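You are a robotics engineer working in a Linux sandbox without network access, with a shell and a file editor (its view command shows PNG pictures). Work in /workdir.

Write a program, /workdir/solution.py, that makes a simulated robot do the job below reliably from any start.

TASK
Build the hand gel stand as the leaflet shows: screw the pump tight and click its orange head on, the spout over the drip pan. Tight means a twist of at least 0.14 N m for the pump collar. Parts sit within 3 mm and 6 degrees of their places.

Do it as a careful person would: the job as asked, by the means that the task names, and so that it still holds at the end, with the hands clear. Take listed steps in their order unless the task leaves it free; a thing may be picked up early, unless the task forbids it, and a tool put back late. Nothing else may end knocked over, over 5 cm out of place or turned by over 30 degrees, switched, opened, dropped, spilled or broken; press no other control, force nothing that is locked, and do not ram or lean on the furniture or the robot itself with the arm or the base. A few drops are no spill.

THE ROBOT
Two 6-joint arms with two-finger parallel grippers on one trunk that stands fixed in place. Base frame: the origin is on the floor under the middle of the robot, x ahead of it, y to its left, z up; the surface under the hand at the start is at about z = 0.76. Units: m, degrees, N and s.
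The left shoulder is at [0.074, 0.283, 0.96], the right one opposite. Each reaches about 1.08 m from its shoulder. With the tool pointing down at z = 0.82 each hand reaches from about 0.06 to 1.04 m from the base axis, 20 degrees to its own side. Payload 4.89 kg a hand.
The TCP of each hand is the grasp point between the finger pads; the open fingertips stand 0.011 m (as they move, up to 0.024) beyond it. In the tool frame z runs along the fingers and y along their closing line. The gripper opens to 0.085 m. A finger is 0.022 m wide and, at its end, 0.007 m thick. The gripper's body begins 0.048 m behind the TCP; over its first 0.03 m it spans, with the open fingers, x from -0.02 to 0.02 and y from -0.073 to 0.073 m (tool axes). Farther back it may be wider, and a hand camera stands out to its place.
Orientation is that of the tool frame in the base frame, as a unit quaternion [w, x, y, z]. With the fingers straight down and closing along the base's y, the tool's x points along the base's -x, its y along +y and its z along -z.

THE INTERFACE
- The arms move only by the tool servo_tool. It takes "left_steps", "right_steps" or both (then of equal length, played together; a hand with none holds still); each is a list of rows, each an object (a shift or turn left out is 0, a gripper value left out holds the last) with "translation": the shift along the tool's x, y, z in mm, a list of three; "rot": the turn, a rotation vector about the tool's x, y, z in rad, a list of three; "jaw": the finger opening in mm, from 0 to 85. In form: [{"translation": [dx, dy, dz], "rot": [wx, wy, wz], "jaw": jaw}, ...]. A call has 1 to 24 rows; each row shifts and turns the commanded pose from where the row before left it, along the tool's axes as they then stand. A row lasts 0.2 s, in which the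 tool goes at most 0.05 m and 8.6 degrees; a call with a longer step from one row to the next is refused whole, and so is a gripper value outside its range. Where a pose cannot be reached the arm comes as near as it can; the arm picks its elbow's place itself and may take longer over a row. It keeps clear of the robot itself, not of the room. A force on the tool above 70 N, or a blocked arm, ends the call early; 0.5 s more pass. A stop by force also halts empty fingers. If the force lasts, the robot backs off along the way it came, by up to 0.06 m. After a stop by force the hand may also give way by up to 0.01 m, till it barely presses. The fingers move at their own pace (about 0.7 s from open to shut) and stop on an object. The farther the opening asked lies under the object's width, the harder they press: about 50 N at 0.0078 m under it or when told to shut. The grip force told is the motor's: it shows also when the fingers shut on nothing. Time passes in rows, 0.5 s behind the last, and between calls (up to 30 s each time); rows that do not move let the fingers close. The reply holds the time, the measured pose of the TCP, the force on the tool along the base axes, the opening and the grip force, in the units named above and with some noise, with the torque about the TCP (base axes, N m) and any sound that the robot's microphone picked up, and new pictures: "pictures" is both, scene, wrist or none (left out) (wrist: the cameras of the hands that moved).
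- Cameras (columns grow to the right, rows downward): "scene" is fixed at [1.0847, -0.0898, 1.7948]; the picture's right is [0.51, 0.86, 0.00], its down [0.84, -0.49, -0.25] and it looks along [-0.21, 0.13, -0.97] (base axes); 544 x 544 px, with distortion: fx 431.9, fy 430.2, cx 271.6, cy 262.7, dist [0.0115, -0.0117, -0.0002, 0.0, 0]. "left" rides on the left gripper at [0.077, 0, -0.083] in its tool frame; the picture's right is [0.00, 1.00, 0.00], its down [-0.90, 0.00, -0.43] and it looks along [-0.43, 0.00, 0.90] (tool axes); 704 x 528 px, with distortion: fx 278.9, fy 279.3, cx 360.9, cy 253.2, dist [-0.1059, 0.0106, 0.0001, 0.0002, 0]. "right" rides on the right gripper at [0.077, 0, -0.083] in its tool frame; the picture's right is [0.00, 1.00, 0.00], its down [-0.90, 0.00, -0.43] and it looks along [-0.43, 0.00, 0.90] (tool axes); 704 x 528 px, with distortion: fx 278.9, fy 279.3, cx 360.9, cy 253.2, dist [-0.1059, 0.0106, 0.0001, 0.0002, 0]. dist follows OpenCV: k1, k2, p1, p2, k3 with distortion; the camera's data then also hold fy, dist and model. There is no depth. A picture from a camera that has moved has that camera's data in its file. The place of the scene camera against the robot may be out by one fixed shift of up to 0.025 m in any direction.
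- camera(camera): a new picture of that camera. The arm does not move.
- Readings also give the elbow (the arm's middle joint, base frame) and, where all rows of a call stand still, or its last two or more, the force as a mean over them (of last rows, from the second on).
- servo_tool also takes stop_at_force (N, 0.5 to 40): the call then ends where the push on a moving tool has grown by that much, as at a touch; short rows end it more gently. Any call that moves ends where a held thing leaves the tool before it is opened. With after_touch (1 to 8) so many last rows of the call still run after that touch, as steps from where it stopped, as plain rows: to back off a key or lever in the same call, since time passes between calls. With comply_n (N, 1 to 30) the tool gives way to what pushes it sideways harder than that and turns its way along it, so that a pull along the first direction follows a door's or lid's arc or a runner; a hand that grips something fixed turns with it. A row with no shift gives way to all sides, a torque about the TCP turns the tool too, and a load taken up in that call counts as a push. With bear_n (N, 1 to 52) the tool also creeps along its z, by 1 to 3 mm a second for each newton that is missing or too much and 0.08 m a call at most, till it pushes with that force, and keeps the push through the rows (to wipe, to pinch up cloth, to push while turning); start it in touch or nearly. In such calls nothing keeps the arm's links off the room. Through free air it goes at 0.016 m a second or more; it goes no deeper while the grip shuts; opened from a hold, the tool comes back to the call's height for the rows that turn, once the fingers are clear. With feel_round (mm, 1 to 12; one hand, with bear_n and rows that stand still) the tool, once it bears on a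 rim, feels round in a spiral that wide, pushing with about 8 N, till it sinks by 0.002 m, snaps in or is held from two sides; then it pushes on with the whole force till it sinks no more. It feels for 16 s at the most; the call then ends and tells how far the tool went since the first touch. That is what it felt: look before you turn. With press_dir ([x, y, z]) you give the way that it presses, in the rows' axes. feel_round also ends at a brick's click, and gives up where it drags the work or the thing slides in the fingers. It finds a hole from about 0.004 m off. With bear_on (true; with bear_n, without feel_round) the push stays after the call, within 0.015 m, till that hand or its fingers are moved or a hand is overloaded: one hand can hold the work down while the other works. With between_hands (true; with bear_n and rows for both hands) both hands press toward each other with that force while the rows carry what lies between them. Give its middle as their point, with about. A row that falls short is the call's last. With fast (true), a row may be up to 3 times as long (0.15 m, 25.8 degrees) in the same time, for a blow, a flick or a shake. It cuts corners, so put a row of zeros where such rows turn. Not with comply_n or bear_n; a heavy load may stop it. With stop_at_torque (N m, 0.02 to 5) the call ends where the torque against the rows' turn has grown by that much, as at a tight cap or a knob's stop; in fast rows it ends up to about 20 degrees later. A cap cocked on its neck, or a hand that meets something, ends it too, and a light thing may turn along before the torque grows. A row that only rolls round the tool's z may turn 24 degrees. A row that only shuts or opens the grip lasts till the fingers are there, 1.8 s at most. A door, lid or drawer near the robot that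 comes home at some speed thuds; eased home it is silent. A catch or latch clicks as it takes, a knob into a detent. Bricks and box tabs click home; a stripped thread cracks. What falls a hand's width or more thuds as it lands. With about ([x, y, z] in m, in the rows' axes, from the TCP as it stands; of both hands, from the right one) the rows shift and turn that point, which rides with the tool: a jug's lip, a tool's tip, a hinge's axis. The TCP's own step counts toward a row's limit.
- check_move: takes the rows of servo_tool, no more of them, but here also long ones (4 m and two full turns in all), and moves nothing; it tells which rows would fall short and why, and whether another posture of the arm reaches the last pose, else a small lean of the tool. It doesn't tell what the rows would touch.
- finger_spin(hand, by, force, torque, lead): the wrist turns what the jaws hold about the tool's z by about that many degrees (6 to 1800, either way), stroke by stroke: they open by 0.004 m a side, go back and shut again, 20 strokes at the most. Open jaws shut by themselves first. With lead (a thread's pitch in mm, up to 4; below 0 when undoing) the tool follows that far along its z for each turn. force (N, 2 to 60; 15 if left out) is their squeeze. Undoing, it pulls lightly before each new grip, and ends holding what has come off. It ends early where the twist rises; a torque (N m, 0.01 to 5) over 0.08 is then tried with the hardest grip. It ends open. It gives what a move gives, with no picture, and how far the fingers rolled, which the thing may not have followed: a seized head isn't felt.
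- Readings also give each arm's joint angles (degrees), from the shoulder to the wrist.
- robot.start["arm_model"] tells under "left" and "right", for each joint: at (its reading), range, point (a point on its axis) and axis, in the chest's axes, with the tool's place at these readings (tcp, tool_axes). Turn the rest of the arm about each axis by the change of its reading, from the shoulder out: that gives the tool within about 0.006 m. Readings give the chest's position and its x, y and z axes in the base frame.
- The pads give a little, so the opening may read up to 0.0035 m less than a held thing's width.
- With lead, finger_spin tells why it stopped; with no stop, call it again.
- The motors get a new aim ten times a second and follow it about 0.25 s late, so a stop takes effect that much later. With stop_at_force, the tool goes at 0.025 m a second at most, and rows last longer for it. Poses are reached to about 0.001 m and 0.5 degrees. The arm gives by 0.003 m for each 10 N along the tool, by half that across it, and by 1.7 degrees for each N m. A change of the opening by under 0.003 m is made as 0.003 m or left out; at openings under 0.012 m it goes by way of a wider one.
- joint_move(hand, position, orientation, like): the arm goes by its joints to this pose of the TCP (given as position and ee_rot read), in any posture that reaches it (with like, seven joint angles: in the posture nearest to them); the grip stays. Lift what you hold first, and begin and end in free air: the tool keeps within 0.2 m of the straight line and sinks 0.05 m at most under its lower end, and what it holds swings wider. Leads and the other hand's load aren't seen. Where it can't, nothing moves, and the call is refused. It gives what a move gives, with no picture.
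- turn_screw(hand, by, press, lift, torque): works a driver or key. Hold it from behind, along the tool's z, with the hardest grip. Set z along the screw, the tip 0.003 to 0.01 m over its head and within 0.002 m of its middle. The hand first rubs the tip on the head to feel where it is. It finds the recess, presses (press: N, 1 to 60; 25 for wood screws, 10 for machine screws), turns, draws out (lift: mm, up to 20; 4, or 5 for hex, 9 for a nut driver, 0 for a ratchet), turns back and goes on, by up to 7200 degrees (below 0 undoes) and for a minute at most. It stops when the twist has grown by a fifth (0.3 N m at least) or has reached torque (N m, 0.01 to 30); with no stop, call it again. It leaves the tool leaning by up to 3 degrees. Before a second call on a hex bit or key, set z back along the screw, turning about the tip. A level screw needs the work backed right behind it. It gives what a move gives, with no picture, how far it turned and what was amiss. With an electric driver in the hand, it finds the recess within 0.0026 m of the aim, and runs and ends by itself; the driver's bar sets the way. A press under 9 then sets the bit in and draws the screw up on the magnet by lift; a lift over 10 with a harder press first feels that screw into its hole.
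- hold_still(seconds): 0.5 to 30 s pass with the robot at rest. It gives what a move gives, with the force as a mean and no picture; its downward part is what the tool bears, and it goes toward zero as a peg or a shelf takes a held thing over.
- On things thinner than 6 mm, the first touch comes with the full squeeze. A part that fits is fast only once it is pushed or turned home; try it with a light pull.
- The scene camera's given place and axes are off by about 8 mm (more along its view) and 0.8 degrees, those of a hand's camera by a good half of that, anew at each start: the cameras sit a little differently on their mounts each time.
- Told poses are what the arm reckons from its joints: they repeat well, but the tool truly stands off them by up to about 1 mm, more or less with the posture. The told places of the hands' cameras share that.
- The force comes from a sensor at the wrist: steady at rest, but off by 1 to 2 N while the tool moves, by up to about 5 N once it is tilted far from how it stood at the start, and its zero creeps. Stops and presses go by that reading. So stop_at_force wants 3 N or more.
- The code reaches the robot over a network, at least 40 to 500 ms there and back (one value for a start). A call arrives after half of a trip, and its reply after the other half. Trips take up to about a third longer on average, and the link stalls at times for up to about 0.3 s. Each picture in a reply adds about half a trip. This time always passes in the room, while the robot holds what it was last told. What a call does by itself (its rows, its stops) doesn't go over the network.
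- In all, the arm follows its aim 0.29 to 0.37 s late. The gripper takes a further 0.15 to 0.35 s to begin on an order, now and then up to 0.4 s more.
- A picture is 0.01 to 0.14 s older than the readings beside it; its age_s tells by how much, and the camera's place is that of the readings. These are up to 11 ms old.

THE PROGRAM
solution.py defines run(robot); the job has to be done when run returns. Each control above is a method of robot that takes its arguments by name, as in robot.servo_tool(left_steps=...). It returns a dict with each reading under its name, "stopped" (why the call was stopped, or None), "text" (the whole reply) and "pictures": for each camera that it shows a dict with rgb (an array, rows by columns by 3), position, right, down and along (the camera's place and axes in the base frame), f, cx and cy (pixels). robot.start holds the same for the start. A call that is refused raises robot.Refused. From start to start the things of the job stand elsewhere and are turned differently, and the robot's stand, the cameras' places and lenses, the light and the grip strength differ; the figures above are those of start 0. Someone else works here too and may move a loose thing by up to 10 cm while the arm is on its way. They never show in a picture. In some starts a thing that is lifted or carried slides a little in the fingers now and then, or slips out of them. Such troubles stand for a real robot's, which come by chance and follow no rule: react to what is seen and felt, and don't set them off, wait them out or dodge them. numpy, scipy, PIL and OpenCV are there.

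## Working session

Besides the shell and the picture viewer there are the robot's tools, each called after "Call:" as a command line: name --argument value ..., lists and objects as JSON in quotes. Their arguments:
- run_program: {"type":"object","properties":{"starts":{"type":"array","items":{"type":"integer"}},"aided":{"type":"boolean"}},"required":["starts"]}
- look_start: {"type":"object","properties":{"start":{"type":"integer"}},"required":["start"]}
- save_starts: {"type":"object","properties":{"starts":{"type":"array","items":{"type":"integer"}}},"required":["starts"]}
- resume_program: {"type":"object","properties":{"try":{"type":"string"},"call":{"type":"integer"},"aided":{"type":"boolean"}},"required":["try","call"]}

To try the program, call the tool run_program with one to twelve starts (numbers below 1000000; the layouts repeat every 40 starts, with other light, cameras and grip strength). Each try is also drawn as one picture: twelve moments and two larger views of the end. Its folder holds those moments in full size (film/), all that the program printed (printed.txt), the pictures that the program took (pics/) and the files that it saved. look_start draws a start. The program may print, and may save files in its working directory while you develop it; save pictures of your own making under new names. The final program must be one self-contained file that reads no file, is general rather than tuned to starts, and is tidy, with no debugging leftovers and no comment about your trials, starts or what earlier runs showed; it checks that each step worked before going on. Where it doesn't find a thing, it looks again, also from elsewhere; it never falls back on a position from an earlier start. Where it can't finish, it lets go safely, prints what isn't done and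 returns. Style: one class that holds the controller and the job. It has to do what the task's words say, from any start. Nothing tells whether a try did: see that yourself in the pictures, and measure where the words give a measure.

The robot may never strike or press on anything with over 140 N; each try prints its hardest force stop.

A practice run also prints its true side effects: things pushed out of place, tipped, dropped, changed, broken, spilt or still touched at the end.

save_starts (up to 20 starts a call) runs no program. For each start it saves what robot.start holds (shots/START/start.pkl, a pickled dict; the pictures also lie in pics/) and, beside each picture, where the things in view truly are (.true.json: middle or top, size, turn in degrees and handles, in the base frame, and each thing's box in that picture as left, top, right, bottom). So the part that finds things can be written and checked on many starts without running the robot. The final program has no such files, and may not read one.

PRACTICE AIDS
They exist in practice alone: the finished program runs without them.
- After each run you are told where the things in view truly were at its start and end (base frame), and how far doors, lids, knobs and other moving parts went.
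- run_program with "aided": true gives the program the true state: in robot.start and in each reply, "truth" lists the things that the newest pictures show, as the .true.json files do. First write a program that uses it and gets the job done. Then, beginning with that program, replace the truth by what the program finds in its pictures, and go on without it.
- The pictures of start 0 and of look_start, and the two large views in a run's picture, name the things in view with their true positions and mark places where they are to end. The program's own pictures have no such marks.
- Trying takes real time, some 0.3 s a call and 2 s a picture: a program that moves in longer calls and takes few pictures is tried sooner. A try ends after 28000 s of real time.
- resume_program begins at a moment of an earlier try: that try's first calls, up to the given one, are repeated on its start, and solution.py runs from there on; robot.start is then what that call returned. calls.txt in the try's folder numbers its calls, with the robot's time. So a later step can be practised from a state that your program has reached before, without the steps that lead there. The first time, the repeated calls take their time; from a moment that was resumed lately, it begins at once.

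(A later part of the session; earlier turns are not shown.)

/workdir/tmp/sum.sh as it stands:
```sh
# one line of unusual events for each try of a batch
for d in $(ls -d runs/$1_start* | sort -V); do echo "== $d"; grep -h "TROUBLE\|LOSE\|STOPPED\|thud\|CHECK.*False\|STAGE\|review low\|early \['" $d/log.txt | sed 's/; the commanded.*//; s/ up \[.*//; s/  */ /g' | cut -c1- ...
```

Call:
run_program --starts '[0,1,8,10,11,12,14,19,25,28,31,39]' --aided true

```text
start 0: the program ran to its end; ended at 1521 s after 553 calls; force stops 0; side effects: none; picture: runs/042_start0/film.png
truly, at the start (base frame, m): drip pan middle [0.968, -0.139, 0.777], turned -96.0 degrees; drip grid middle [0.802, -0.284, 0.78], turned -129.0 degrees; square post middle [0.695, -0.08, 0.866], turned 90.0 degrees; bottle cradle middle [0.852, -0.089, 0.786], turned -122.0 degrees; spacer sleeve middle [0.597, -0.189, 0.774], turned -108.0 degrees; empty refill bottle middle [0.802, 0.277, 0.826], turned -63.0 degrees; neck ring middle [0.866, 0.396, 0.781], turned 100.0 degrees; hand gel sign middle [0.642, 0.334, 0.816], turned -113.0 degrees; pump collar middle [0.63, 0.186, 0.777], turned -42.0 degrees; pump head middle [0.989, 0.151, 0.769], turned -119.0 degrees; kitchen scale middle [0.76, 0.55, 0.769], turned 90.0 degrees; gel stand leaflet middle [0.461, 0.124, 0.893], turned 91.0 degrees; green parts board middle [0.79, 0.07, 0.808], turned 90.0 degrees; kitchen scale tare button middle [0.846, 0.605, 0.779], slid to -0.0 (shut 0.0, open 0.002); wet wipe pack middle [0.808, -0.515, 0.876], turned 93.0 degrees; gel stand foot middle [0.807, 0.07, 0.783], turned 90.0 degrees
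truly, at the end (base frame, m): drip pan middle [0.858, 0.07, 0.798], turned -90.0 degrees; drip grid middle [0.859, 0.071, 0.806], turned 90.0 degrees; square post middle [0.74, 0.07, 0.871], turned 90.0 degrees; bottle cradle middle [0.774, 0.071, 0.81], turned 90.0 degrees; spacer sleeve middle [0.74, 0.07, 0.853], turned 0.0 degrees; empty refill bottle middle [0.796, 0.07, 0.85], turned -90.0 degrees; neck ring middle [0.773, 0.07, 0.891], turned 90.0 degrees; hand gel sign middle [0.74, 0.07, 0.989], turned 90.0 degrees; pump collar middle [0.796, 0.07, 0.871], turned 56.0 degrees; pump head middle [0.814, 0.07, 0.931], turned 90.0 degrees; spray bottle middle [0.42, 0.79, 0.895], turned -70.0 degrees
truly, parts that move: kitchen scale tare button slides from 0 (shut) to 2 (open) mm: -0 at the start, -0 to -0 on the way, -0 at the end
The stand is built.

start 1: the program ran to its end; ended at 1665 s after 645 calls; force stops 0; side effects: none; picture: runs/042_start1/film.png
truly, at the start (base frame, m): drip pan middle [1.005, 0.014, 0.779], turned 75.0 degrees; drip grid middle [0.778, -0.27, 0.785], turned -66.0 degrees; square post middle [0.745, -0.13, 0.866], turned 90.0 degrees; bottle cradle middle [0.91, -0.12, 0.786], turned 90.0 degrees; spacer sleeve middle [0.793, -0.172, 0.799], turned -31.0 degrees; empty refill bottle middle [0.85, 0.17, 0.826], turned 94.0 degrees; neck ring middle [0.971, 0.329, 0.781], turned -7.0 degrees; hand gel sign middle [0.711, 0.232, 0.816], turned 13.0 degrees; pump collar middle [0.685, -0.129, 0.788], turned -106.0 degrees; pump head middle [0.952, 0.223, 0.78], turned -22.0 degrees; gel stand leaflet middle [0.499, 0.084, 0.893], turned 94.0 degrees
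truly, at the end (base frame, m): drip pan middle [0.909, 0.019, 0.798], turned 90.0 degrees; drip grid middle [0.909, 0.02, 0.806], turned -90.0 degrees; square post middle [0.79, 0.02, 0.871], turned 89.0 degrees; bottle cradle middle [0.825, 0.018, 0.81], turned 87.0 degrees; spacer sleeve middle [0.79, 0.02, 0.853], turned -1.0 degrees; empty refill bottle middle [0.847, 0.017, 0.85], turned 87.0 degrees; neck ring middle [0.823, 0.019, 0.891], turned 88.0 degrees; hand gel sign middle [0.79, 0.02, 0.989], turned -90.0 degrees; pump collar middle [0.847, 0.017, 0.871], turned -42.0 degrees; pump head middle [0.865, 0.017, 0.93], turned 90.0 degrees; spray bottle middle [0.47, 0.74, 0.895], turned -70.0 degrees
truly, parts that move: kitchen scale tare button slides from 0 (shut) to 2 (open) mm: -0 at the start, -0 to -0 on the way, -0 at the end; spray bottle trigger turns from 0 (shut) to 20 (open) degrees: -0 at the start, -0 to -0 on the way, -0 at the end
At the pan: room had to be made for the pan.
The stand is built.

start 8: the program ran to its end; ended at 1379 s after 560 calls; force stops 0; side effects: none; picture: runs/042_start8/film.png
truly, at the start (base frame, m): drip pan middle [0.88, -0.289, 0.781], turned -84.0 degrees; drip grid middle [0.622, -0.244, 0.785], turned -28.0 degrees; square post middle [0.645, -0.13, 0.866], turned 90.0 degrees; bottle cradle middle [0.894, -0.123, 0.786], turned 167.0 degrees; spacer sleeve middle [0.669, -0.376, 0.774], turned 7.0 degrees; empty refill bottle middle [0.712, 0.356, 0.826], turned 101.0 degrees; neck ring middle [0.917, 0.014, 0.777], turned -55.0 degrees; hand gel sign middle [0.547, 0.171, 0.795], turned -89.0 degrees; pump collar middle [0.617, 0.277, 0.788], turned -71.0 degrees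; pump head middle [0.768, -0.107, 0.78], turned 49.0 degrees; gel stand leaflet middle [0.442, 0.024, 0.893], turned 91.0 degrees; wet wipe pack middle [0.758, -0.564, 0.876], turned 93.0 degrees; wet wipe pack middle [0.742, -0.462, 0.785], turned 176.0 degrees; wet wipe pack middle [0.638, -0.618, 0.834], turned 2.0 degrees; wet wipe pack middle [0.848, -0.509, 0.836], turned 173.0 degrees; green parts board middle [0.74, 0.02, 0.808], turned 90.0 degrees
truly, at the end (base frame, m): drip pan middle [0.809, 0.021, 0.798], turned -90.0 degrees; drip grid middle [0.808, 0.021, 0.806], turned 89.0 degrees; square post middle [0.69, 0.02, 0.871], turned 89.0 degrees; bottle cradle middle [0.724, 0.02, 0.81], turned 89.0 degrees; spacer sleeve middle [0.69, 0.02, 0.853], turned -91.0 degrees; empty refill bottle middle [0.745, 0.019, 0.85], turned 89.0 degrees; neck ring middle [0.722, 0.02, 0.891], turned 89.0 degrees; hand gel sign middle [0.69, 0.02, 0.989], turned -90.0 degrees; pump collar middle [0.745, 0.019, 0.871], turned 113.0 degrees; pump head middle [0.763, 0.019, 0.931], turned 90.0 degrees; spray bottle middle [0.37, 0.74, 0.895], turned -70.0 degrees; wet wipe pack middle [0.638, -0.618, 0.834], turned 2.0 degrees
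truly, parts that move: spray bottle trigger turns from 0 (shut) to 20 (open) degrees: -0 at the start, -0 to -0 on the way, -0 at the end; kitchen scale tare button slides from 0 (shut) to 2 (open) mm: -0 at the start, -0 to -0 on the way, -0 at the end
At the pan: the pan is not in the hand.
The stand is built.

start 10: the program ran to its end; ended at 1413 s after 566 calls; force stops 0; side effects: none; picture: runs/042_start10/film.png
truly, at the start (base frame, m): drip pan middle [0.771, -0.262, 0.781], turned -3.0 degrees; drip grid middle [0.586, -0.298, 0.785], turned -94.0 degrees; square post middle [0.645, -0.18, 0.866], turned 90.0 degrees; bottle cradle middle [0.942, -0.155, 0.78], turned -143.0 degrees; spacer sleeve middle [0.712, -0.346, 0.799], turned -68.0 degrees; empty refill bottle middle [0.75, 0.12, 0.826], turned 94.0 degrees; neck ring middle [0.935, 0.071, 0.77], turned -172.0 degrees; hand gel sign middle [0.733, 0.202, 0.816], turned -23.0 degrees; pump collar middle [0.577, -0.009, 0.776], turned 137.0 degrees; pump head middle [0.84, 0.239, 0.78], turned 20.0 degrees; gel stand leaflet middle [0.401, 0.025, 0.893], turned 91.0 degrees; green parts board middle [0.74, -0.03, 0.808], turned 90.0 degrees; gel stand foot middle [0.757, -0.03, 0.783], turned 90.0 degrees; wet wipe pack middle [0.742, -0.512, 0.785], turned 176.0 degrees; wet wipe pack middle [0.758, -0.615, 0.876], turned 93.0 degrees; wet wipe pack middle [0.848, -0.559, 0.836], turned 173.0 degrees
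truly, at the end (base frame, m): drip pan middle [0.808, -0.03, 0.798], turned 90.0 degrees; drip grid middle [0.809, -0.03, 0.806], turned -90.0 degrees; square post middle [0.69, -0.03, 0.871], turned 90.0 degrees; bottle cradle middle [0.724, -0.03, 0.81], turned 89.0 degrees; spacer sleeve middle [0.69, -0.03, 0.853], turned -91.0 degrees; empty refill bottle middle [0.746, -0.031, 0.85], turned 89.0 degrees; neck ring middle [0.723, -0.03, 0.891], turned 89.0 degrees; hand gel sign middle [0.69, -0.03, 0.989], turned -90.0 degrees; pump collar middle [0.746, -0.031, 0.871], turned 170.0 degrees; pump head middle [0.764, -0.031, 0.93], turned 90.0 degrees
truly, parts that move: kitchen scale tare button slides from 0 (shut) to 2 (open) mm: -0 at the start, -0 to -0 on the way, -0 at the end
At the ring: there is no room for a hand at the leaflet.
At the ring: there is no room for a hand at the leaflet.
The stand is built.

start 11: the program ran to its end; ended at 1618 s after 648 calls; force stops 0; side effects: none; picture: runs/042_start11/film.png
truly, at the start (base frame, m): drip pan middle [0.986, -0.237, 0.777], turned -11.0 degrees; drip grid middle [0.749, -0.314, 0.785], turned -54.0 degrees; square post middle [0.695, -0.18, 0.866], turned 90.0 degrees; bottle cradle middle [0.86, -0.17, 0.786], turned 90.0 degrees; spacer sleeve middle [0.668, -0.272, 0.799], turned 115.0 degrees; empty refill bottle middle [0.801, 0.159, 0.826], turned -136.0 degrees; neck ring middle [0.89, 0.259, 0.781], turned 98.0 degrees; hand gel sign middle [0.714, 0.196, 0.816], turned 79.0 degrees; pump collar middle [0.611, 0.086, 0.79], turned 5.0 degrees; pump head middle [0.98, -0.041, 0.769], turned -79.0 degrees; gel stand leaflet middle [0.47, 0.01, 0.893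], turned 90.0 degrees; wet wipe pack middle [0.792, -0.512, 0.785], turned 176.0 degrees
truly, at the end (base frame, m): drip pan middle [0.859, -0.03, 0.798], turned -90.0 degrees; drip grid middle [0.859, -0.031, 0.806], turned 90.0 degrees; square post middle [0.74, -0.03, 0.871], turned 89.0 degrees; bottle cradle middle [0.774, -0.031, 0.81], turned 89.0 degrees; spacer sleeve middle [0.74, -0.03, 0.853], turned 89.0 degrees; empty refill bottle middle [0.796, -0.031, 0.85], turned -180.0 degrees; neck ring middle [0.773, -0.031, 0.891], turned 88.0 degrees; hand gel sign middle [0.74, -0.03, 0.989], turned -90.0 degrees; pump collar middle [0.796, -0.031, 0.871], turned -148.0 degrees; pump head middle [0.814, -0.031, 0.931], turned 90.0 degrees; spray bottle middle [0.42, 0.69, 0.895], turned -70.0 degrees
truly, parts that move: kitchen scale tare button slides from 0 (shut) to 2 (open) mm: -0 at the start, -0 to -0 on the way, -0 at the end
At the head: room had to be made for the head.
At the bottle: the bottle is not in the hand.
At the bottle: the bottle is not in the hand.
The stand is built.

start 12: the program ran to its end; ended at 1837 s after 716 calls; force stops 0; side effects: none; picture: runs/042_start12/film.png
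truly, at the start (base frame, m): drip pan middle [0.824, -0.082, 0.781], turned 65.0 degrees; drip grid middle [0.794, -0.218, 0.785], turned 154.0 degrees; square post middle [0.695, -0.08, 0.866], turned 90.0 degrees; bottle cradle middle [0.939, -0.063, 0.786], turned 73.0 degrees; spacer sleeve middle [0.712, -0.257, 0.799], turned -95.0 degrees; empty refill bottle middle [0.806, 0.184, 0.826], turned -25.0 degrees; neck ring middle [0.822, 0.391, 0.781], turned -57.0 degrees; hand gel sign middle [0.736, 0.297, 0.816], turned -179.0 degrees; pump collar middle [0.639, 0.271, 0.777], turned 8.0 degrees; pump head middle [0.963, 0.073, 0.769], turned 7.0 degrees; gel stand leaflet middle [0.446, 0.083, 0.893], turned 92.0 degrees; gel stand foot middle [0.807, 0.07, 0.783], turned 90.0 degrees; green parts board middle [0.79, 0.07, 0.808], turned 90.0 degrees; wet wipe pack middle [0.792, -0.412, 0.785], turned 176.0 degrees
truly, at the end (base frame, m): drip pan middle [0.858, 0.069, 0.798], turned 90.0 degrees; drip grid middle [0.858, 0.07, 0.806], turned 90.0 degrees; square post middle [0.74, 0.07, 0.871], turned 90.0 degrees; bottle cradle middle [0.775, 0.07, 0.81], turned 89.0 degrees; spacer sleeve middle [0.74, 0.07, 0.853], turned 0.0 degrees; empty refill bottle middle [0.797, 0.07, 0.85], turned -91.0 degrees; neck ring middle [0.773, 0.07, 0.891], turned 90.0 degrees; hand gel sign middle [0.74, 0.07, 0.989], turned 90.0 degrees; pump collar middle [0.797, 0.07, 0.871], turned 79.0 degrees; pump head middle [0.815, 0.07, 0.93], turned 92.0 degrees; spray bottle middle [0.42, 0.79, 0.895], turned -70.0 degrees
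truly, parts that move: kitchen scale tare button slides from 0 (shut) to 2 (open) mm: -0 at the start, -0 to -0 on the way, -0 at the end
At the head: room had to be made for the head.
At the post: the post is not in the hand.
At the post: the post does not sit in the hand as it should.
At the cradle: the cradle is not in the hand.
At the leaflet: there is no room for a hand at the leaflet.
At the leaflet: there is no room for a hand at the leaflet.
At the leaflet: there is no room for a hand at the leaflet.
At the leaflet: there is no room for a hand at the leaflet.
Not done: the leaflet is not back in its place.
The stand is built.

start 14: the program ran to its end; ended at 1686 s after 605 calls; force stops 0; side effects: none; picture: runs/042_start14/film.png
truly, at the start (base frame, m): drip pan middle [0.995, -0.385, 0.77], turned 72.0 degrees; drip grid middle [0.706, -0.404, 0.785], turned -124.0 degrees; square post middle [0.695, -0.28, 0.866], turned 90.0 degrees; bottle cradle middle [0.874, -0.264, 0.786], turned 111.0 degrees; spacer sleeve middle [0.835, -0.517, 0.774], turned 37.0 degrees; empty refill bottle middle [0.639, 0.204, 0.826], turned -4.0 degrees; neck ring middle [0.855, 0.175, 0.781], turned 81.0 degrees; hand gel sign middle [0.591, 0.083, 0.781], turned -87.0 degrees; pump collar middle [0.756, 0.028, 0.788], turned 145.0 degrees; pump head middle [0.98, -0.059, 0.769], turned -27.0 degrees; gel stand leaflet middle [0.467, -0.039, 0.893], turned 93.0 degrees
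truly, at the end (base frame, m): drip pan middle [0.858, -0.13, 0.798], turned 90.0 degrees; drip grid middle [0.858, -0.129, 0.806], turned -90.0 degrees; square post middle [0.74, -0.13, 0.871], turned 89.0 degrees; bottle cradle middle [0.775, -0.13, 0.81], turned 89.0 degrees; spacer sleeve middle [0.74, -0.129, 0.853], turned 0.0 degrees; empty refill bottle middle [0.797, -0.13, 0.85], turned -91.0 degrees; neck ring middle [0.772, -0.13, 0.891], turned 89.0 degrees; hand gel sign middle [0.74, -0.129, 0.989], turned 89.0 degrees; pump collar middle [0.797, -0.13, 0.871], turned -3.0 degrees; pump head middle [0.815, -0.13, 0.93], turned 90.0 degrees; spray bottle middle [0.42, 0.59, 0.895], turned -70.0 degrees
truly, parts that move: kitchen scale tare button slides from 0 (shut) to 2 (open) mm: -0 at the start, -0 to -0 on the way, -0 at the end; spray bottle trigger turns from 0 (shut) to 20 (open) degrees: -0 at the start, -0 to -0 on the way, -0 at the end
At the head: room had to be made for the head.
The stand is built.

start 19: the program ran to its end; ended at 1398 s after 527 calls; force stops 0; side effects: none; picture: runs/042_start19/film.png
truly, at the start (base frame, m): drip pan middle [0.911, -0.141, 0.781], turned 38.0 degrees; drip grid middle [0.653, -0.313, 0.78], turned -17.0 degrees; square post middle [0.695, -0.13, 0.866], turned 90.0 degrees; bottle cradle middle [0.999, 0.116, 0.775], turned 107.0 degrees; spacer sleeve middle [0.739, -0.293, 0.799], turned 136.0 degrees; empty refill bottle middle [0.8, 0.17, 0.826], turned 94.0 degrees; neck ring middle [0.856, 0.266, 0.781], turned -27.0 degrees; hand gel sign middle [0.718, 0.263, 0.816], turned -104.0 degrees; pump collar middle [0.606, -0.145, 0.787], turned -75.0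 degrees; pump head middle [0.87, 0.166, 0.78], turned 147.0 degrees; gel stand leaflet middle [0.463, 0.006, 0.893], turned 90.0 degrees; green parts board middle [0.79, 0.02, 0.808], turned 90.0 degrees; gel stand foot middle [0.807, 0.02, 0.783], turned 90.0 degrees; kitchen scale middle [0.76, 0.5, 0.769], turned 90.0 degrees
truly, at the end (base frame, m): drip pan middle [0.858, 0.02, 0.798], turned 90.0 degrees; drip grid middle [0.858, 0.02, 0.806], turned -90.0 degrees; square post middle [0.74, 0.02, 0.871], turned 89.0 degrees; bottle cradle middle [0.775, 0.019, 0.81], turned 88.0 degrees; spacer sleeve middle [0.74, 0.02, 0.853], turned 179.0 degrees; empty refill bottle middle [0.797, 0.017, 0.85], turned 88.0 degrees; neck ring middle [0.773, 0.019, 0.891], turned 88.0 degrees; hand gel sign middle [0.74, 0.021, 0.989], turned 90.0 degrees; pump collar middle [0.797, 0.017, 0.871], turned -51.0 degrees; pump head middle [0.815, 0.017, 0.93], turned 89.0 degrees; spray bottle middle [0.42, 0.74, 0.895], turned -70.0 degrees
truly, parts that move: kitchen scale tare button slides from 0 (shut) to 2 (open) mm: -0 at the start, -0 to -0 on the way, -0 at the end
The stand is built.

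start 25: the program ran to its end; ended at 1743 s after 599 calls; force stops 0; side effects: none; picture: runs/042_start25/film.png
truly, at the start (base frame, m): drip pan middle [0.936, -0.252, 0.781], turned -59.0 degrees; drip grid middle [0.721, -0.293, 0.785], turned 174.0 degrees; square post middle [0.695, -0.23, 0.866], turned 90.0 degrees; bottle cradle middle [0.975, 0.001, 0.782], turned 156.0 degrees; spacer sleeve middle [0.591, -0.403, 0.774], turned 92.0 degrees; empty refill bottle middle [0.73, 0.258, 0.826], turned 18.0 degrees; neck ring middle [0.987, 0.123, 0.776], turned 108.0 degrees; hand gel sign middle [0.55, 0.158, 0.771], turned -85.0 degrees; pump collar middle [0.595, -0.078, 0.776], turned -177.0 degrees; pump head middle [0.841, 0.156, 0.78], turned 63.0 degrees; gel stand leaflet middle [0.475, -0.152, 0.893], turned 88.0 degrees; green parts board middle [0.79, -0.08, 0.808], turned 90.0 degrees; gel stand foot middle [0.807, -0.08, 0.783], turned 90.0 degrees
truly, at the end (base frame, m): drip pan middle [0.859, -0.08, 0.798], turned -90.0 degrees; drip grid middle [0.858, -0.079, 0.806], turned 90.0 degrees; square post middle [0.74, -0.079, 0.871], turned 90.0 degrees; bottle cradle middle [0.774, -0.08, 0.81], turned 89.0 degrees; spacer sleeve middle [0.74, -0.079, 0.853], turned 180.0 degrees; empty refill bottle middle [0.796, -0.081, 0.85], turned 89.0 degrees; neck ring middle [0.773, -0.08, 0.891], turned 89.0 degrees; hand gel sign middle [0.74, -0.079, 0.989], turned -90.0 degrees; pump collar middle [0.796, -0.081, 0.871], turned 57.0 degrees; pump head middle [0.814, -0.081, 0.931], turned 89.0 degrees; spray bottle middle [0.42, 0.64, 0.895], turned -70.0 degrees
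truly, parts that move: kitchen scale tare button slides from 0 (shut) to 2 (open) mm: -0 at the start, -0 to -0 on the way, -0 at the end
At the pump: the pump is not in the hand.
At the pump: the pump is not in the hand.
At the sign: the sign is not in the hand.
The stand is built.

start 28: the program ran to its end; ended at 1460 s after 590 calls; force stops 0; side effects: none; picture: runs/042_start28/film.png
truly, at the start (base frame, m): drip pan middle [0.939, -0.269, 0.781], turned -176.0 degrees; drip grid middle [0.766, -0.318, 0.78], turned 39.0 degrees; square post middle [0.695, -0.13, 0.866], turned 90.0 degrees; bottle cradle middle [0.983, -0.046, 0.78], turned -161.0 degrees; spacer sleeve middle [0.591, -0.24, 0.774], turned 122.0 degrees; empty refill bottle middle [0.802, 0.137, 0.826], turned -165.0 degrees; neck ring middle [0.867, 0.312, 0.781], turned -167.0 degrees; hand gel sign middle [0.655, 0.257, 0.816], turned 168.0 degrees; pump collar middle [0.658, -0.029, 0.788], turned 69.0 degrees; pump head middle [0.946, 0.127, 0.78], turned 157.0 degrees; gel stand leaflet middle [0.469, 0.039, 0.893], turned 93.0 degrees; wet wipe pack middle [0.792, -0.462, 0.785], turned 176.0 degrees; wet wipe pack middle [0.808, -0.565, 0.876], turned 93.0 degrees; wet wipe pack middle [0.687, -0.618, 0.834], turned 2.0 degrees; wet wipe pack middle [0.898, -0.509, 0.836], turned 173.0 degrees; wet wipe pack middle [0.649, -0.636, 0.785], turned -111.0 degrees
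truly, at the end (base frame, m): drip pan middle [0.857, 0.019, 0.798], turned -90.0 degrees; drip grid middle [0.857, 0.02, 0.806], turned -89.0 degrees; square post middle [0.74, 0.02, 0.871], turned 90.0 degrees; bottle cradle middle [0.774, 0.02, 0.81], turned 89.0 degrees; spacer sleeve middle [0.74, 0.02, 0.853], turned 179.0 degrees; empty refill bottle middle [0.795, 0.02, 0.85], turned 179.0 degrees; neck ring middle [0.773, 0.02, 0.891], turned 89.0 degrees; hand gel sign middle [0.74, 0.021, 0.989], turned 90.0 degrees; pump collar middle [0.795, 0.02, 0.871], turned 1.0 degrees; pump head middle [0.813, 0.02, 0.93], turned 89.0 degrees; spray bottle middle [0.42, 0.74, 0.895], turned -70.0 degrees
truly, parts that move: kitchen scale tare button slides from 0 (shut) to 2 (open) mm: -0 at the start, -0 to -0 on the way, -0 at the end
At the cradle: room had to be made for the cradle.
The stand is built.

start 31: the program ran to its end; ended at 2109 s after 883 calls; force stops 0; side effects: none; picture: runs/042_start31/film.png
truly, at the start (base frame, m): drip pan middle [0.848, -0.427, 0.781], turned 120.0 degrees; drip grid middle [0.644, -0.385, 0.78], turned 175.0 degrees; square post middle [0.695, -0.28, 0.866], turned 90.0 degrees; bottle cradle middle [0.983, -0.266, 0.781], turned 56.0 degrees; spacer sleeve middle [0.645, -0.448, 0.799], turned 95.0 degrees; empty refill bottle middle [0.792, -0.005, 0.826], turned -33.0 degrees; neck ring middle [0.835, 0.137, 0.781], turned -120.0 degrees; hand gel sign middle [0.65, 0.095, 0.816], turned -39.0 degrees; pump collar middle [0.67, -0.203, 0.788], turned 84.0 degrees; pump head middle [0.967, -0.145, 0.769], turned 13.0 degrees; gel stand leaflet middle [0.46, -0.106, 0.893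], turned 89.0 degrees; wet wipe pack middle [0.808, -0.715, 0.876], turned 93.0 degrees; kitchen scale middle [0.76, 0.35, 0.769], turned 90.0 degrees; wet wipe pack middle [0.792, -0.612, 0.785], turned 176.0 degrees; green parts board middle [0.79, -0.13, 0.808], turned 90.0 degrees; gel stand foot middle [0.807, -0.13, 0.783], turned 90.0 degrees
truly, at the end (base frame, m): drip pan middle [0.859, -0.129, 0.798], turned -90.0 degrees; drip grid middle [0.858, -0.129, 0.806], turned 90.0 degrees; square post middle [0.74, -0.13, 0.871], turned 89.0 degrees; bottle cradle middle [0.774, -0.13, 0.81], turned 89.0 degrees; spacer sleeve middle [0.74, -0.13, 0.853], turned 90.0 degrees; empty refill bottle middle [0.796, -0.13, 0.85], turned -92.0 degrees; neck ring middle [0.772, -0.13, 0.891], turned 90.0 degrees; hand gel sign middle [0.74, -0.13, 0.989], turned 90.0 degrees; pump collar middle [0.796, -0.13, 0.871], turned -18.0 degrees; pump head middle [0.814, -0.13, 0.931], turned 89.0 degrees
truly, parts that move: kitchen scale tare button slides from 0 (shut) to 2 (open) mm: -0 at the start, -0 to -0 on the way, -0 at the end; spray bottle trigger turns from 0 (shut) to 20 (open) degrees: -0 at the start, -0 to -0 on the way, -0 at the end
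At the head: room had to be made for the head.
At the pan: the pan is not in the hand.
At the grid: the grid does not go in.
At the grid: the grid does not sit in the hand as it should.
At the grid: the grid does not go in.
At the grid: the grid does not go in.
The stand is built.

start 39: the program ran to its end; ended at 1470 s after 623 calls; force stops 0; side effects: none; picture: runs/042_start39/film.png
truly, at the start (base frame, m): drip pan middle [0.857, -0.254, 0.781], turned -23.0 degrees; drip grid middle [0.694, -0.312, 0.785], turned -173.0 degrees; square post middle [0.695, -0.18, 0.866], turned 90.0 degrees; bottle cradle middle [0.981, -0.145, 0.781], turned 88.0 degrees; spacer sleeve middle [0.79, -0.158, 0.799], turned 138.0 degrees; empty refill bottle middle [0.578, 0.235, 0.784], turned -50.0 degrees; neck ring middle [0.879, 0.28, 0.781], turned -132.0 degrees; hand gel sign middle [0.587, 0.115, 0.771], turned -85.0 degrees; pump collar middle [0.726, 0.098, 0.788], turned 31.0 degrees; pump head middle [0.988, 0.074, 0.769], turned 10.0 degrees; gel stand leaflet middle [0.445, 0.026, 0.893], turned 93.0 degrees; green parts board middle [0.79, -0.03, 0.808], turned 90.0 degrees; wet wipe pack middle [0.792, -0.512, 0.785], turned 176.0 degrees; gel stand foot middle [0.807, -0.03, 0.783], turned 90.0 degrees
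truly, at the end (base frame, m): drip pan middle [0.858, -0.03, 0.798], turned -90.0 degrees; drip grid middle [0.858, -0.029, 0.806], turned -90.0 degrees; square post middle [0.74, -0.03, 0.871], turned 90.0 degrees; bottle cradle middle [0.774, -0.03, 0.81], turned 89.0 degrees; spacer sleeve middle [0.74, -0.03, 0.853], turned 180.0 degrees; empty refill bottle middle [0.795, -0.031, 0.85], turned -91.0 degrees; neck ring middle [0.772, -0.03, 0.891], turned 90.0 degrees; hand gel sign middle [0.74, -0.03, 0.989], turned 90.0 degrees; pump collar middle [0.795, -0.031, 0.871], turned -141.0 degrees; pump head middle [0.813, -0.031, 0.931], turned 90.0 degrees
truly, parts that move: kitchen scale tare button slides from 0 (shut) to 2 (open) mm: -0 at the start, -0 to -0 on the way, -0 at the end
At the head: room had to be made for the head.
The stand is built.
```

```bash
cd /workdir; bash tmp/sum.sh 042 130 16
```

```text
== runs/042_start0
[59 198] review low ['grid 0.51/657']
[162 454] leg cradle right STAGE [ 748. -239.3 770.5]
[182 507] LOSE cradle [ 748.6 -238.6 771.4] err[-61.8 -24.2 0.2]
[353 966] leg pump left STAGE [843. 292.9 787.4]
[469 1320] leg head left STAGE [856.7 261.5 770.6]
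  pecks: pump x2
== runs/042_start1
[82 260] TROUBLE room had to be made for the pan ['install', 'pick']
[93 294] leg pan left STAGE [840.7 303.5 769.9]
[108 330] review low ['pump 0.35/131']
[145 415] leg grid right STAGE [ 740. -266.4 770.5]
[165 466] LOSE pump [ 692.4 -112.3 787.7] err[-9.8 3.7 1. ]
[165 466] review low ['pump 0.22/330']
[234 630] leg cradle right STAGE [ 774.5 -266.4 770.5]
[352 917] review low ['pump 0.56/135']
[355 926] leg ring left STAGE [873.3 265.5 770. ]
[413 1066] leg pump right STAGE [ 753.8 -280.2 787.4]
[533 1406] review low ['sign 0.47/118']
[536 1415] leg head left STAGE [894.8 239.8 770.2]
  pecks: pump x2
== runs/042_start8
[57 167] review low ['sign 0.53/278']
[57 167] early ['ring']
[67 202] leg ring left STAGE [807.2 229.4 770.4]
[95 271] STOPPED stopped in row 8 (right hand): the held thing left the tool
[95 271] TROUBLE the pan is not in the hand ['install', 'insert', 'line_up', 'photograph', 'travel', 'follow']
[95 271] LOSE pan [ 876.8 -222.9 858.9] err[-2.3 33.2 88.1]
[218 549] leg cradle right STAGE [ 615.9 -240.4 770.8]
[306 757] LOSE pump [617.7 295.5 788. ] err[-12.5 -0.9 0. ]
[306 757] review low ['pump 0.22/211']
[514 1272] leg sign left STAGE [806.4 229.4 770.4]
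  pecks: post x2
== runs/042_start10
[60 178] early ['ring']
[67 204] review low ['grid 0.57/238']
[72 222] TROUBLE there is no room for a hand at the leaflet ['put_aside', 'pick', 'make_room', 'slide_leaflet', 'slide_leaflet', '
[89 279] leg ring left STAGE [862.4 80.4 770.8]
[202 526] leg cradle right STAGE [ 663.9 -300.9 770.5]
[332 832] leg ring left STAGE [ 640.2 -314.5 770.4]
  pecks:
== runs/042_start11
[58 172] early ['head']
[72 222] leg pump right STAGE [ 856. -296.9 787.6]
[103 305] TROUBLE room had to be made for the head ['put_aside', 'pick']
[113 334] leg head right STAGE [ 801.9 -226.9 770.7]
[129 370] LOSE pump [ 856.8 -296.1 786.1] err[-18.3 -2.7 -1.6]
[129 370] review low ['pump 0.15/529']
[296 762] STOPPED stopped in row 7 (left hand): the held thing left the tool
[296 762] TROUBLE the bottle is not in the hand ['install', 'pick', 'line', 'follow']
[296 762] LOSE bottle [802.4 158.4 805.1] err[ 0.5 -0.8 35.7]
[333 858] STOPPED stopped in row 5 (right hand): the held thing left the tool
[333 858] TROUBLE the bottle is not in the hand ['install', 'insert', 'line_up', 'photograph', 'travel', 'follow']
[333 858] LOSE bottle [795.8 -89.2 851.3] err[-0.2 26.4 59.9]
[363 938] LOSE head [ 801.7 -227.8 771.4] err[-0.8 1.6 0.5]
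[363 938] review low ['head 0.45/414']
  pecks:
== runs/042_start12
[59 182] early ['head']
[91 273] TROUBLE room had to be made for the head ['put_aside', 'pick']
[103 306] leg head left STAGE [902.2 291.2 771. ]
[200 529] STOPPED stopped in row 8 (left hand): the held thing left the tool
[200 529] TROUBLE the post is not in the hand ['install', 'insert', 'line_up', 'photograph', 'travel', 'follow']
[200 529] LOSE post [791.3 55. 828.6] err[43.5 67.9 57.6]
[271 716] leg post right STAGE [ 923.3 -282.4 780.1]
[299 779] TROUBLE the post does not sit in the hand as it should ['install', 'insert', 'line_up', 'check_hold', 'check_hold']
[313 814] LOSE post [ 788.7 -100.9 778.2] err[ 0.8 -86. 72.2]
[317 826] review low ['head 0.46/144']
[355 927] leg cradle right STAGE [ 724. -177.2 770.5]
[361 944] STOPPED stopped in row 23 (right hand): the held thing left the tool
[361 944] TROUBLE the cradle is not in the hand ['install', 'put_down', 'travel', 'follow']
[361 944] LOSE cradle [ 769.3 -153.8 846.6] err[-21.3 -13.4 67.6]
[463 1207] LOSE head [901.3 292.1 776.1] err[ 4.9 -5.3 5.4]
[463 1207] review low ['head 0.29/165']
  pecks:
== runs/042_start14
[64 205] early ['head']
[80 268] leg sign left STAGE [726.2 85.9 789.8]
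[112 362] TROUBLE room had to be made for the head ['put_aside', 'pick']
[118 381] LOSE head [988.6 -43. 760.3] err[-25.2 -60.9 0.4]
[145 463] leg head right STAGE [890.5 58.4 770.5]
[190 565] review low ['sleeve 0.62/259']
[220 640] LOSE pump [770.7 14.6 787.1] err[11.1 12.5 -0.9]
[220 640] review low ['pump 0.33/162']
[536 1508] leg sign right STAGE [ 659.8 -446.2 790.2]
  pecks:
== runs/042_start19
[58 187] early ['cradle']
[67 219] leg cradle left STAGE [ 790.6 -153.7 770.5]
[178 486] leg cradle right STAGE [ 725.2 -226.3 770.3]
  pecks: sleeve x2
== runs/042_start25
[56 194] review low ['sign 0.61/256']
[60 207] review low ['sign 0.61/136']
[301 855] leg pump right STAGE [ 837.2 -288.8 787.5]
[305 867] STOPPED stopped in row 11 (right hand): the held thing left the tool
[305 867] TROUBLE the pump is not in the hand ['install', 'pick', 'line', 'follow']
[305 867] LOSE pump [592.6 -58.1 821.7] err[-23.8 3.5 44.3]
[335 961] leg pump right STAGE [ 837.2 -288.8 787.5]
[360 1030] STOPPED stopped in row 11 (right hand): the held thing left the tool
[360 1030] TROUBLE the pump is not in the hand ['install', 'insert', 'line_up', 'photograph', 'travel', 'follow']
[360 1030] LOSE pump [ 794.5 -159.4 918. ] err[-28.2 -17.1 101.4]
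[524 1524] leg sign left STAGE [856.9 85.5 790. ]
[530 1540] STOPPED stopped in row 10 (left hand): the held thing left the tool
[530 1540] TROUBLE the sign is not in the hand ['install', 'put_down', 'travel', 'follow']
[530 1540] LOSE sign [711.9 137.1 867.9] err[41.9 10.2 76.9]
[555 1622] leg sign left STAGE [856.9 129.2 770.6]
  pecks:
== runs/042_start28
[59 175] review low ['grid 0.57/293', 'sleeve 0.59/105']
[59 175] early ['cradle']
[85 254] TROUBLE room had to be made for the cradle ['put_aside', 'pick']
[94 283] leg cradle right STAGE [ 715.3 -251.4 770.3]
[138 372] LOSE pump [668.3 -45.6 788. ] err[-18. -11.1 0.1]
[138 372] review low ['pump 0.29/156']
[376 932] leg pump left STAGE [857. 286.6 787.6]
[493 1257] leg head left STAGE [844.6 216.7 770.8]
  pecks: post x4
== runs/042_start31
[62 181] early ['head']
[83 244] TROUBLE room had to be made for the head ['put_aside', 'pick']
[90 261] leg head right STAGE [ 777.2 -313.7 770.9]
[119 323] STOPPED stopped in row 4 (right hand): the held thing left the tool
[119 323] TROUBLE the pan is not in the hand ['install', 'insert', 'line_up', 'travel', 'follow']
[130 346] LOSE pump [ 656.4 -218.7 787.8] err[ 14.8 -12.7 -0.2]
[130 346] review low ['pump 0.19/200']
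[213 536] TROUBLE the grid does not go in ['install', 'insert']
[224 561] review low ['cradle 0.61/125', 'bottle 0.61/400']
[237 590] TROUBLE the grid does not sit in the hand as it should ['install', 'insert', 'line_up', 'check_hold', 'check_hold']
[309 747] TROUBLE the grid does not go in ['install', 'insert']
[321 774] review low ['cradle 0.58/130', 'bottle 0.60/403']
[359 858] CHECK grid False [0.6 4.1 0.7]
[436 1033] TROUBLE the grid does not go in ['install', 'insert']
[447 1059] LOSE pump [ 641.7 -205.7 788.6] err[110.1 -30.6 13. ]
[447 1059] review low ['cradle 0.58/123', 'bottle 0.60/393', 'pump 0.08/256']
  pecks: grid x44
== runs/042_start39
[62 180] early ['head']
[67 199] review low ['grid 0.62/213']
[75 226] leg sign left STAGE [789.9 299. 790.1]
[107 300] TROUBLE room had to be made for the head ['put_aside', 'pick']
[114 318] review low ['grid 0.61/208']
[118 328] leg head left STAGE [872.3 141.4 770.6]
[165 423] review low ['cradle 0.57/110']
[195 484] LOSE pump [710.8 86.9 787.3] err[-11.8 16.8 -0.4]
[195 484] review low ['pump 0.22/296']
[229 554] leg cradle right STAGE [ 765.8 -290.3 770.4]
[322 762] leg bottle right STAGE [ 913.4 -238.6 794.4]
[414 966] leg pump left STAGE [ 703.9 -328.5 787.3]
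  pecks:
```

```bash
cd /workdir && grep -h "SLIDE\|slid \|  leaflet\|END\|MARK put" runs/042_start{1,10,11,12,14,28,31,39}/log.txt | cut -c1-130
```

```text
[61 195] SLIDE -225
[65 207]   leaflet 0.56/452 [594.3  89.9 761.9] [-0.4  3.9  1.4 -0.  -0.4  0.1]
[82 260]   leaflet 0.49/520 [ 592.9 -137.1  762. ] [-1.2 -2.5  0.4 -0.3 -0.7 -0.1]
[82 260]   slid [  -2.7 -223.1    1.2]
[618 1588] MARK put back
[618 1588] SLIDE 223.12095326172795
[627 1612]   leaflet 0.53/522 [ 592.8 -137.   762. ] [-0.1  0.1 -0.  -0.1 -0.3  0.1]
[643 1658]   leaflet 0.57/501 [595.4  85.7 762.1] [ 2.2 -0.2 -0.8 -0.1 -0.2 -0.1]
[643 1658]   slid [-0.1 -0.4  1.2]
[643 1658] MARK put back
[645 1665] END cpu 103 rss 286 ['pan', 'grid', 'post', 'cradle', 'sleeve', 'bottle', 'ring', 'pump', 'head', 'sign']
[67 204] SLIDE -90
[72 222]   leaflet 0.51/412 [494.8  29.1 760.3] [-0.5  1.2 -0.4  0.2 -0.6 -0.1]
[76 235] SLIDE -90
[81 253]   leaflet 0.54/488 [496.3  28.9 761. ] [ 1.6 -0.2 -0.1 -0.1 -0.6  0.1]
[564 1406] MARK put back
[566 1413] END cpu 100 rss 276 ['pan', 'grid', 'post', 'cradle', 'sleeve', 'bottle', 'ring', 'pump', 'head', 'sign']
[63 188] SLIDE 135
[89 265]   leaflet 0.57/411 [564.4  10.2 761.2] [ 0.1  0.6  1.1  0.2 -0.5 -0. ]
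[103 305]   leaflet 0.55/501 [563.5 144.5 761.9] [-0.5 -0.5  1.1 -0.1 -0.4 -0.2]
[103 305]   slid [ -1.3 134.9   1.8]
[629 1569] MARK put back
[629 1569] SLIDE -134.9310293076857
[633 1577]   leaflet 0.50/444 [564.7 145.2 761.8] [ 1.   0.8 -0.7  0.3 -0.2 -0.1]
[646 1611]   leaflet 0.63/401 [564.2  10.4 762.3] [-0.2 -1.1  0.8  0.   0.2  0.1]
[646 1611]   slid [-0.7  0.8  2.2]
[646 1611] MARK put back
[648 1618] END cpu 107 rss 288 ['pan', 'grid', 'post', 'cradle', 'sleeve', 'bottle', 'ring', 'pump', 'head', 'sign']
[68 208] SLIDE -225
[73 222]   leaflet 0.61/442 [540.3  86.9 762.1] [-0.1  0.3  1.6  0.2 -0.5 -0.2]
[91 273]   leaflet 0.58/416 [ 541.1 -137.2  762.3] [ 1.   0.6 -0.1 -0.1 -0.3  0.4]
[91 273]   slid [  -0.1 -223.8    1.6]
[693 1790] MARK put back
[693 1790] SLIDE 223.83998425021946
[702 1810]   leaflet 0.68/432 [ 540.9 -137.2  761.3] [-0.7  0.1 -0.8  0.2 -1.  -0.1]
[702 1810] MARK put back
[702 1810] SLIDE 223.79018986367703
[706 1817]   leaflet 0.61/420 [ 540.7 -137.9  761.3] [-0.1 -0.7  0.1  0.1 -0.2 -0.3]
[706 1817] MARK put back
[706 1817] SLIDE 224.496352370238
[710 1823]   leaflet 0.70/437 [ 541.2 -137.   760.8] [ 0.2  0.9 -0.7 -0.1 -0.1  0.3]
[710 1823] MARK put back
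[710 1823] SLIDE 223.57693931802535
[714 1829]   leaflet 0.62/419 [ 540.8 -137.9  761. ] [-0.4 -0.9  0.4  0.1  0.  -0.3]
[716 1837] END cpu 116 rss 316 ['pan', 'grid', 'post', 'cradle', 'sleeve', 'bottle', 'ring', 'pump', 'head', 'sign']
[69 225] SLIDE 135
[98 318]   leaflet 0.60/411 [561.2 -35.8 760.4] [-0.9 -0.4  0.8  0.2 -0.6 -0. ]
[112 362]   leaflet 0.63/389 [561.1  99.  760.9] [ 0.3 -0.1  0.5 -0.1 -0.1 -0.1]
[112 362]   slid [ -1.2 134.3   0.7]
[582 1619] MARK put back
[582 1619] SLIDE -134.25903979270987
[590 1641]   leaflet 0.63/407 [561.1  98.8 761.1] [ 0.1 -0.2  0.2 -0.  -0.  -0. ]
[603 1677]   leaflet 0.61/449 [562.  -35.3 761.2] [ 0.8  0.  -0.4  0.1 -0.2  0.1]
[603 1677]   slid [-0.3  0.   1.1]
[603 1677] MARK put back
[605 1686] END cpu 104 rss 285 ['pan', 'grid', 'post', 'cradle', 'sleeve', 'bottle', 'ring', 'pump', 'head', 'sign']
[63 188] SLIDE 90
[72 219]   leaflet 0.48/493 [565.1  45.4 760.7] [-0.5  2.5  0.9  0.  -0.8 -0.1]
[85 254]   leaflet 0.49/518 [565.7 135.1 761.3] [ 0.8 -0.5  0.1  0.4 -0.8  0.1]
[85 254]   slid [-0.4 92.1  1.1]
[573 1417] MARK put back
[573 1417] SLIDE -92.05509564453953
[577 1422]   leaflet 0.70/457 [566.2 133.7 761.2] [ 0.3 -1.4 -0.3  0.2 -0.3 -0.3]
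[589 1455]   leaflet 0.63/426 [567.1  42.8 762.7] [ 1.5  1.7  0.9  0.2  0.1 -0.1]
[589 1455]   slid [ 1.1 -0.2  2.5]
[589 1455] MARK put back
[590 1460] END cpu 110 rss 280 ['pan', 'grid', 'post', 'cradle', 'sleeve', 'bottle', 'ring', 'pump', 'head', 'sign']
[66 194] SLIDE 180
[70 207]   leaflet 0.53/434 [ 554.  -107.4  761.3] [ 0.1 -0.9  0.9  0.  -0.5  0.3]
[83 244]   leaflet 0.58/410 [554.2  73.2 761.4] [ 0.2 -0.2  0.1  0.2 -0.4 -0.2]
[83 244]   slid [ -0.2 179.6   0.9]
[857 2038] MARK put back
[857 2038] SLIDE -179.64058699754415
[865 2057]   leaflet 0.60/406 [555.2  73.6 762.3] [ 1.3  0.4  0.3  0.2 -0.  -0.1]
[882 2103]   leaflet 0.60/411 [ 554.  -105.8  762.3] [-1.1  0.3  0.5  0.2 -0.2 -0.1]
[882 2103]   slid [-0.4  0.7  1.8]
[882 2103] MARK put back
[883 2109] END cpu 127 rss 270 ['pan', 'grid', 'post', 'cradle', 'sleeve', 'bottle', 'ring', 'pump', 'head', 'sign']
[67 199] SLIDE -90
[91 259]   leaflet 0.56/401 [540.   33.5 761.1] [ 0.6  1.5  0.6  0.2 -0.5  0.2]
[107 300]   leaflet 0.62/391 [539.5 -57.8 761. ] [-0.5 -0.7  0.2  0.4 -0.4  0. ]
[107 300]   slid [ -0.3 -89.8   0.7]
[602 1417] MARK put back
[602 1417] SLIDE 89.80891561767358
[609 1433]   leaflet 0.70/378 [539.6 -56.7 761.1] [ 0.2  1.1 -0.  -0.1  0.   0.2]
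[621 1463]   leaflet 0.62/393 [541.5  31.7 761.2] [ 1.6 -2.2 -0.8 -0.1 -0.1 -0.6]
[621 1463]   slid [ 1.7 -0.4  0.9]
[621 1463] MARK put back
[623 1470] END cpu 111 rss 284 ['pan', 'grid', 'post', 'cradle', 'sleeve', 'bottle', 'ring', 'pump', 'head', 'sign']
```

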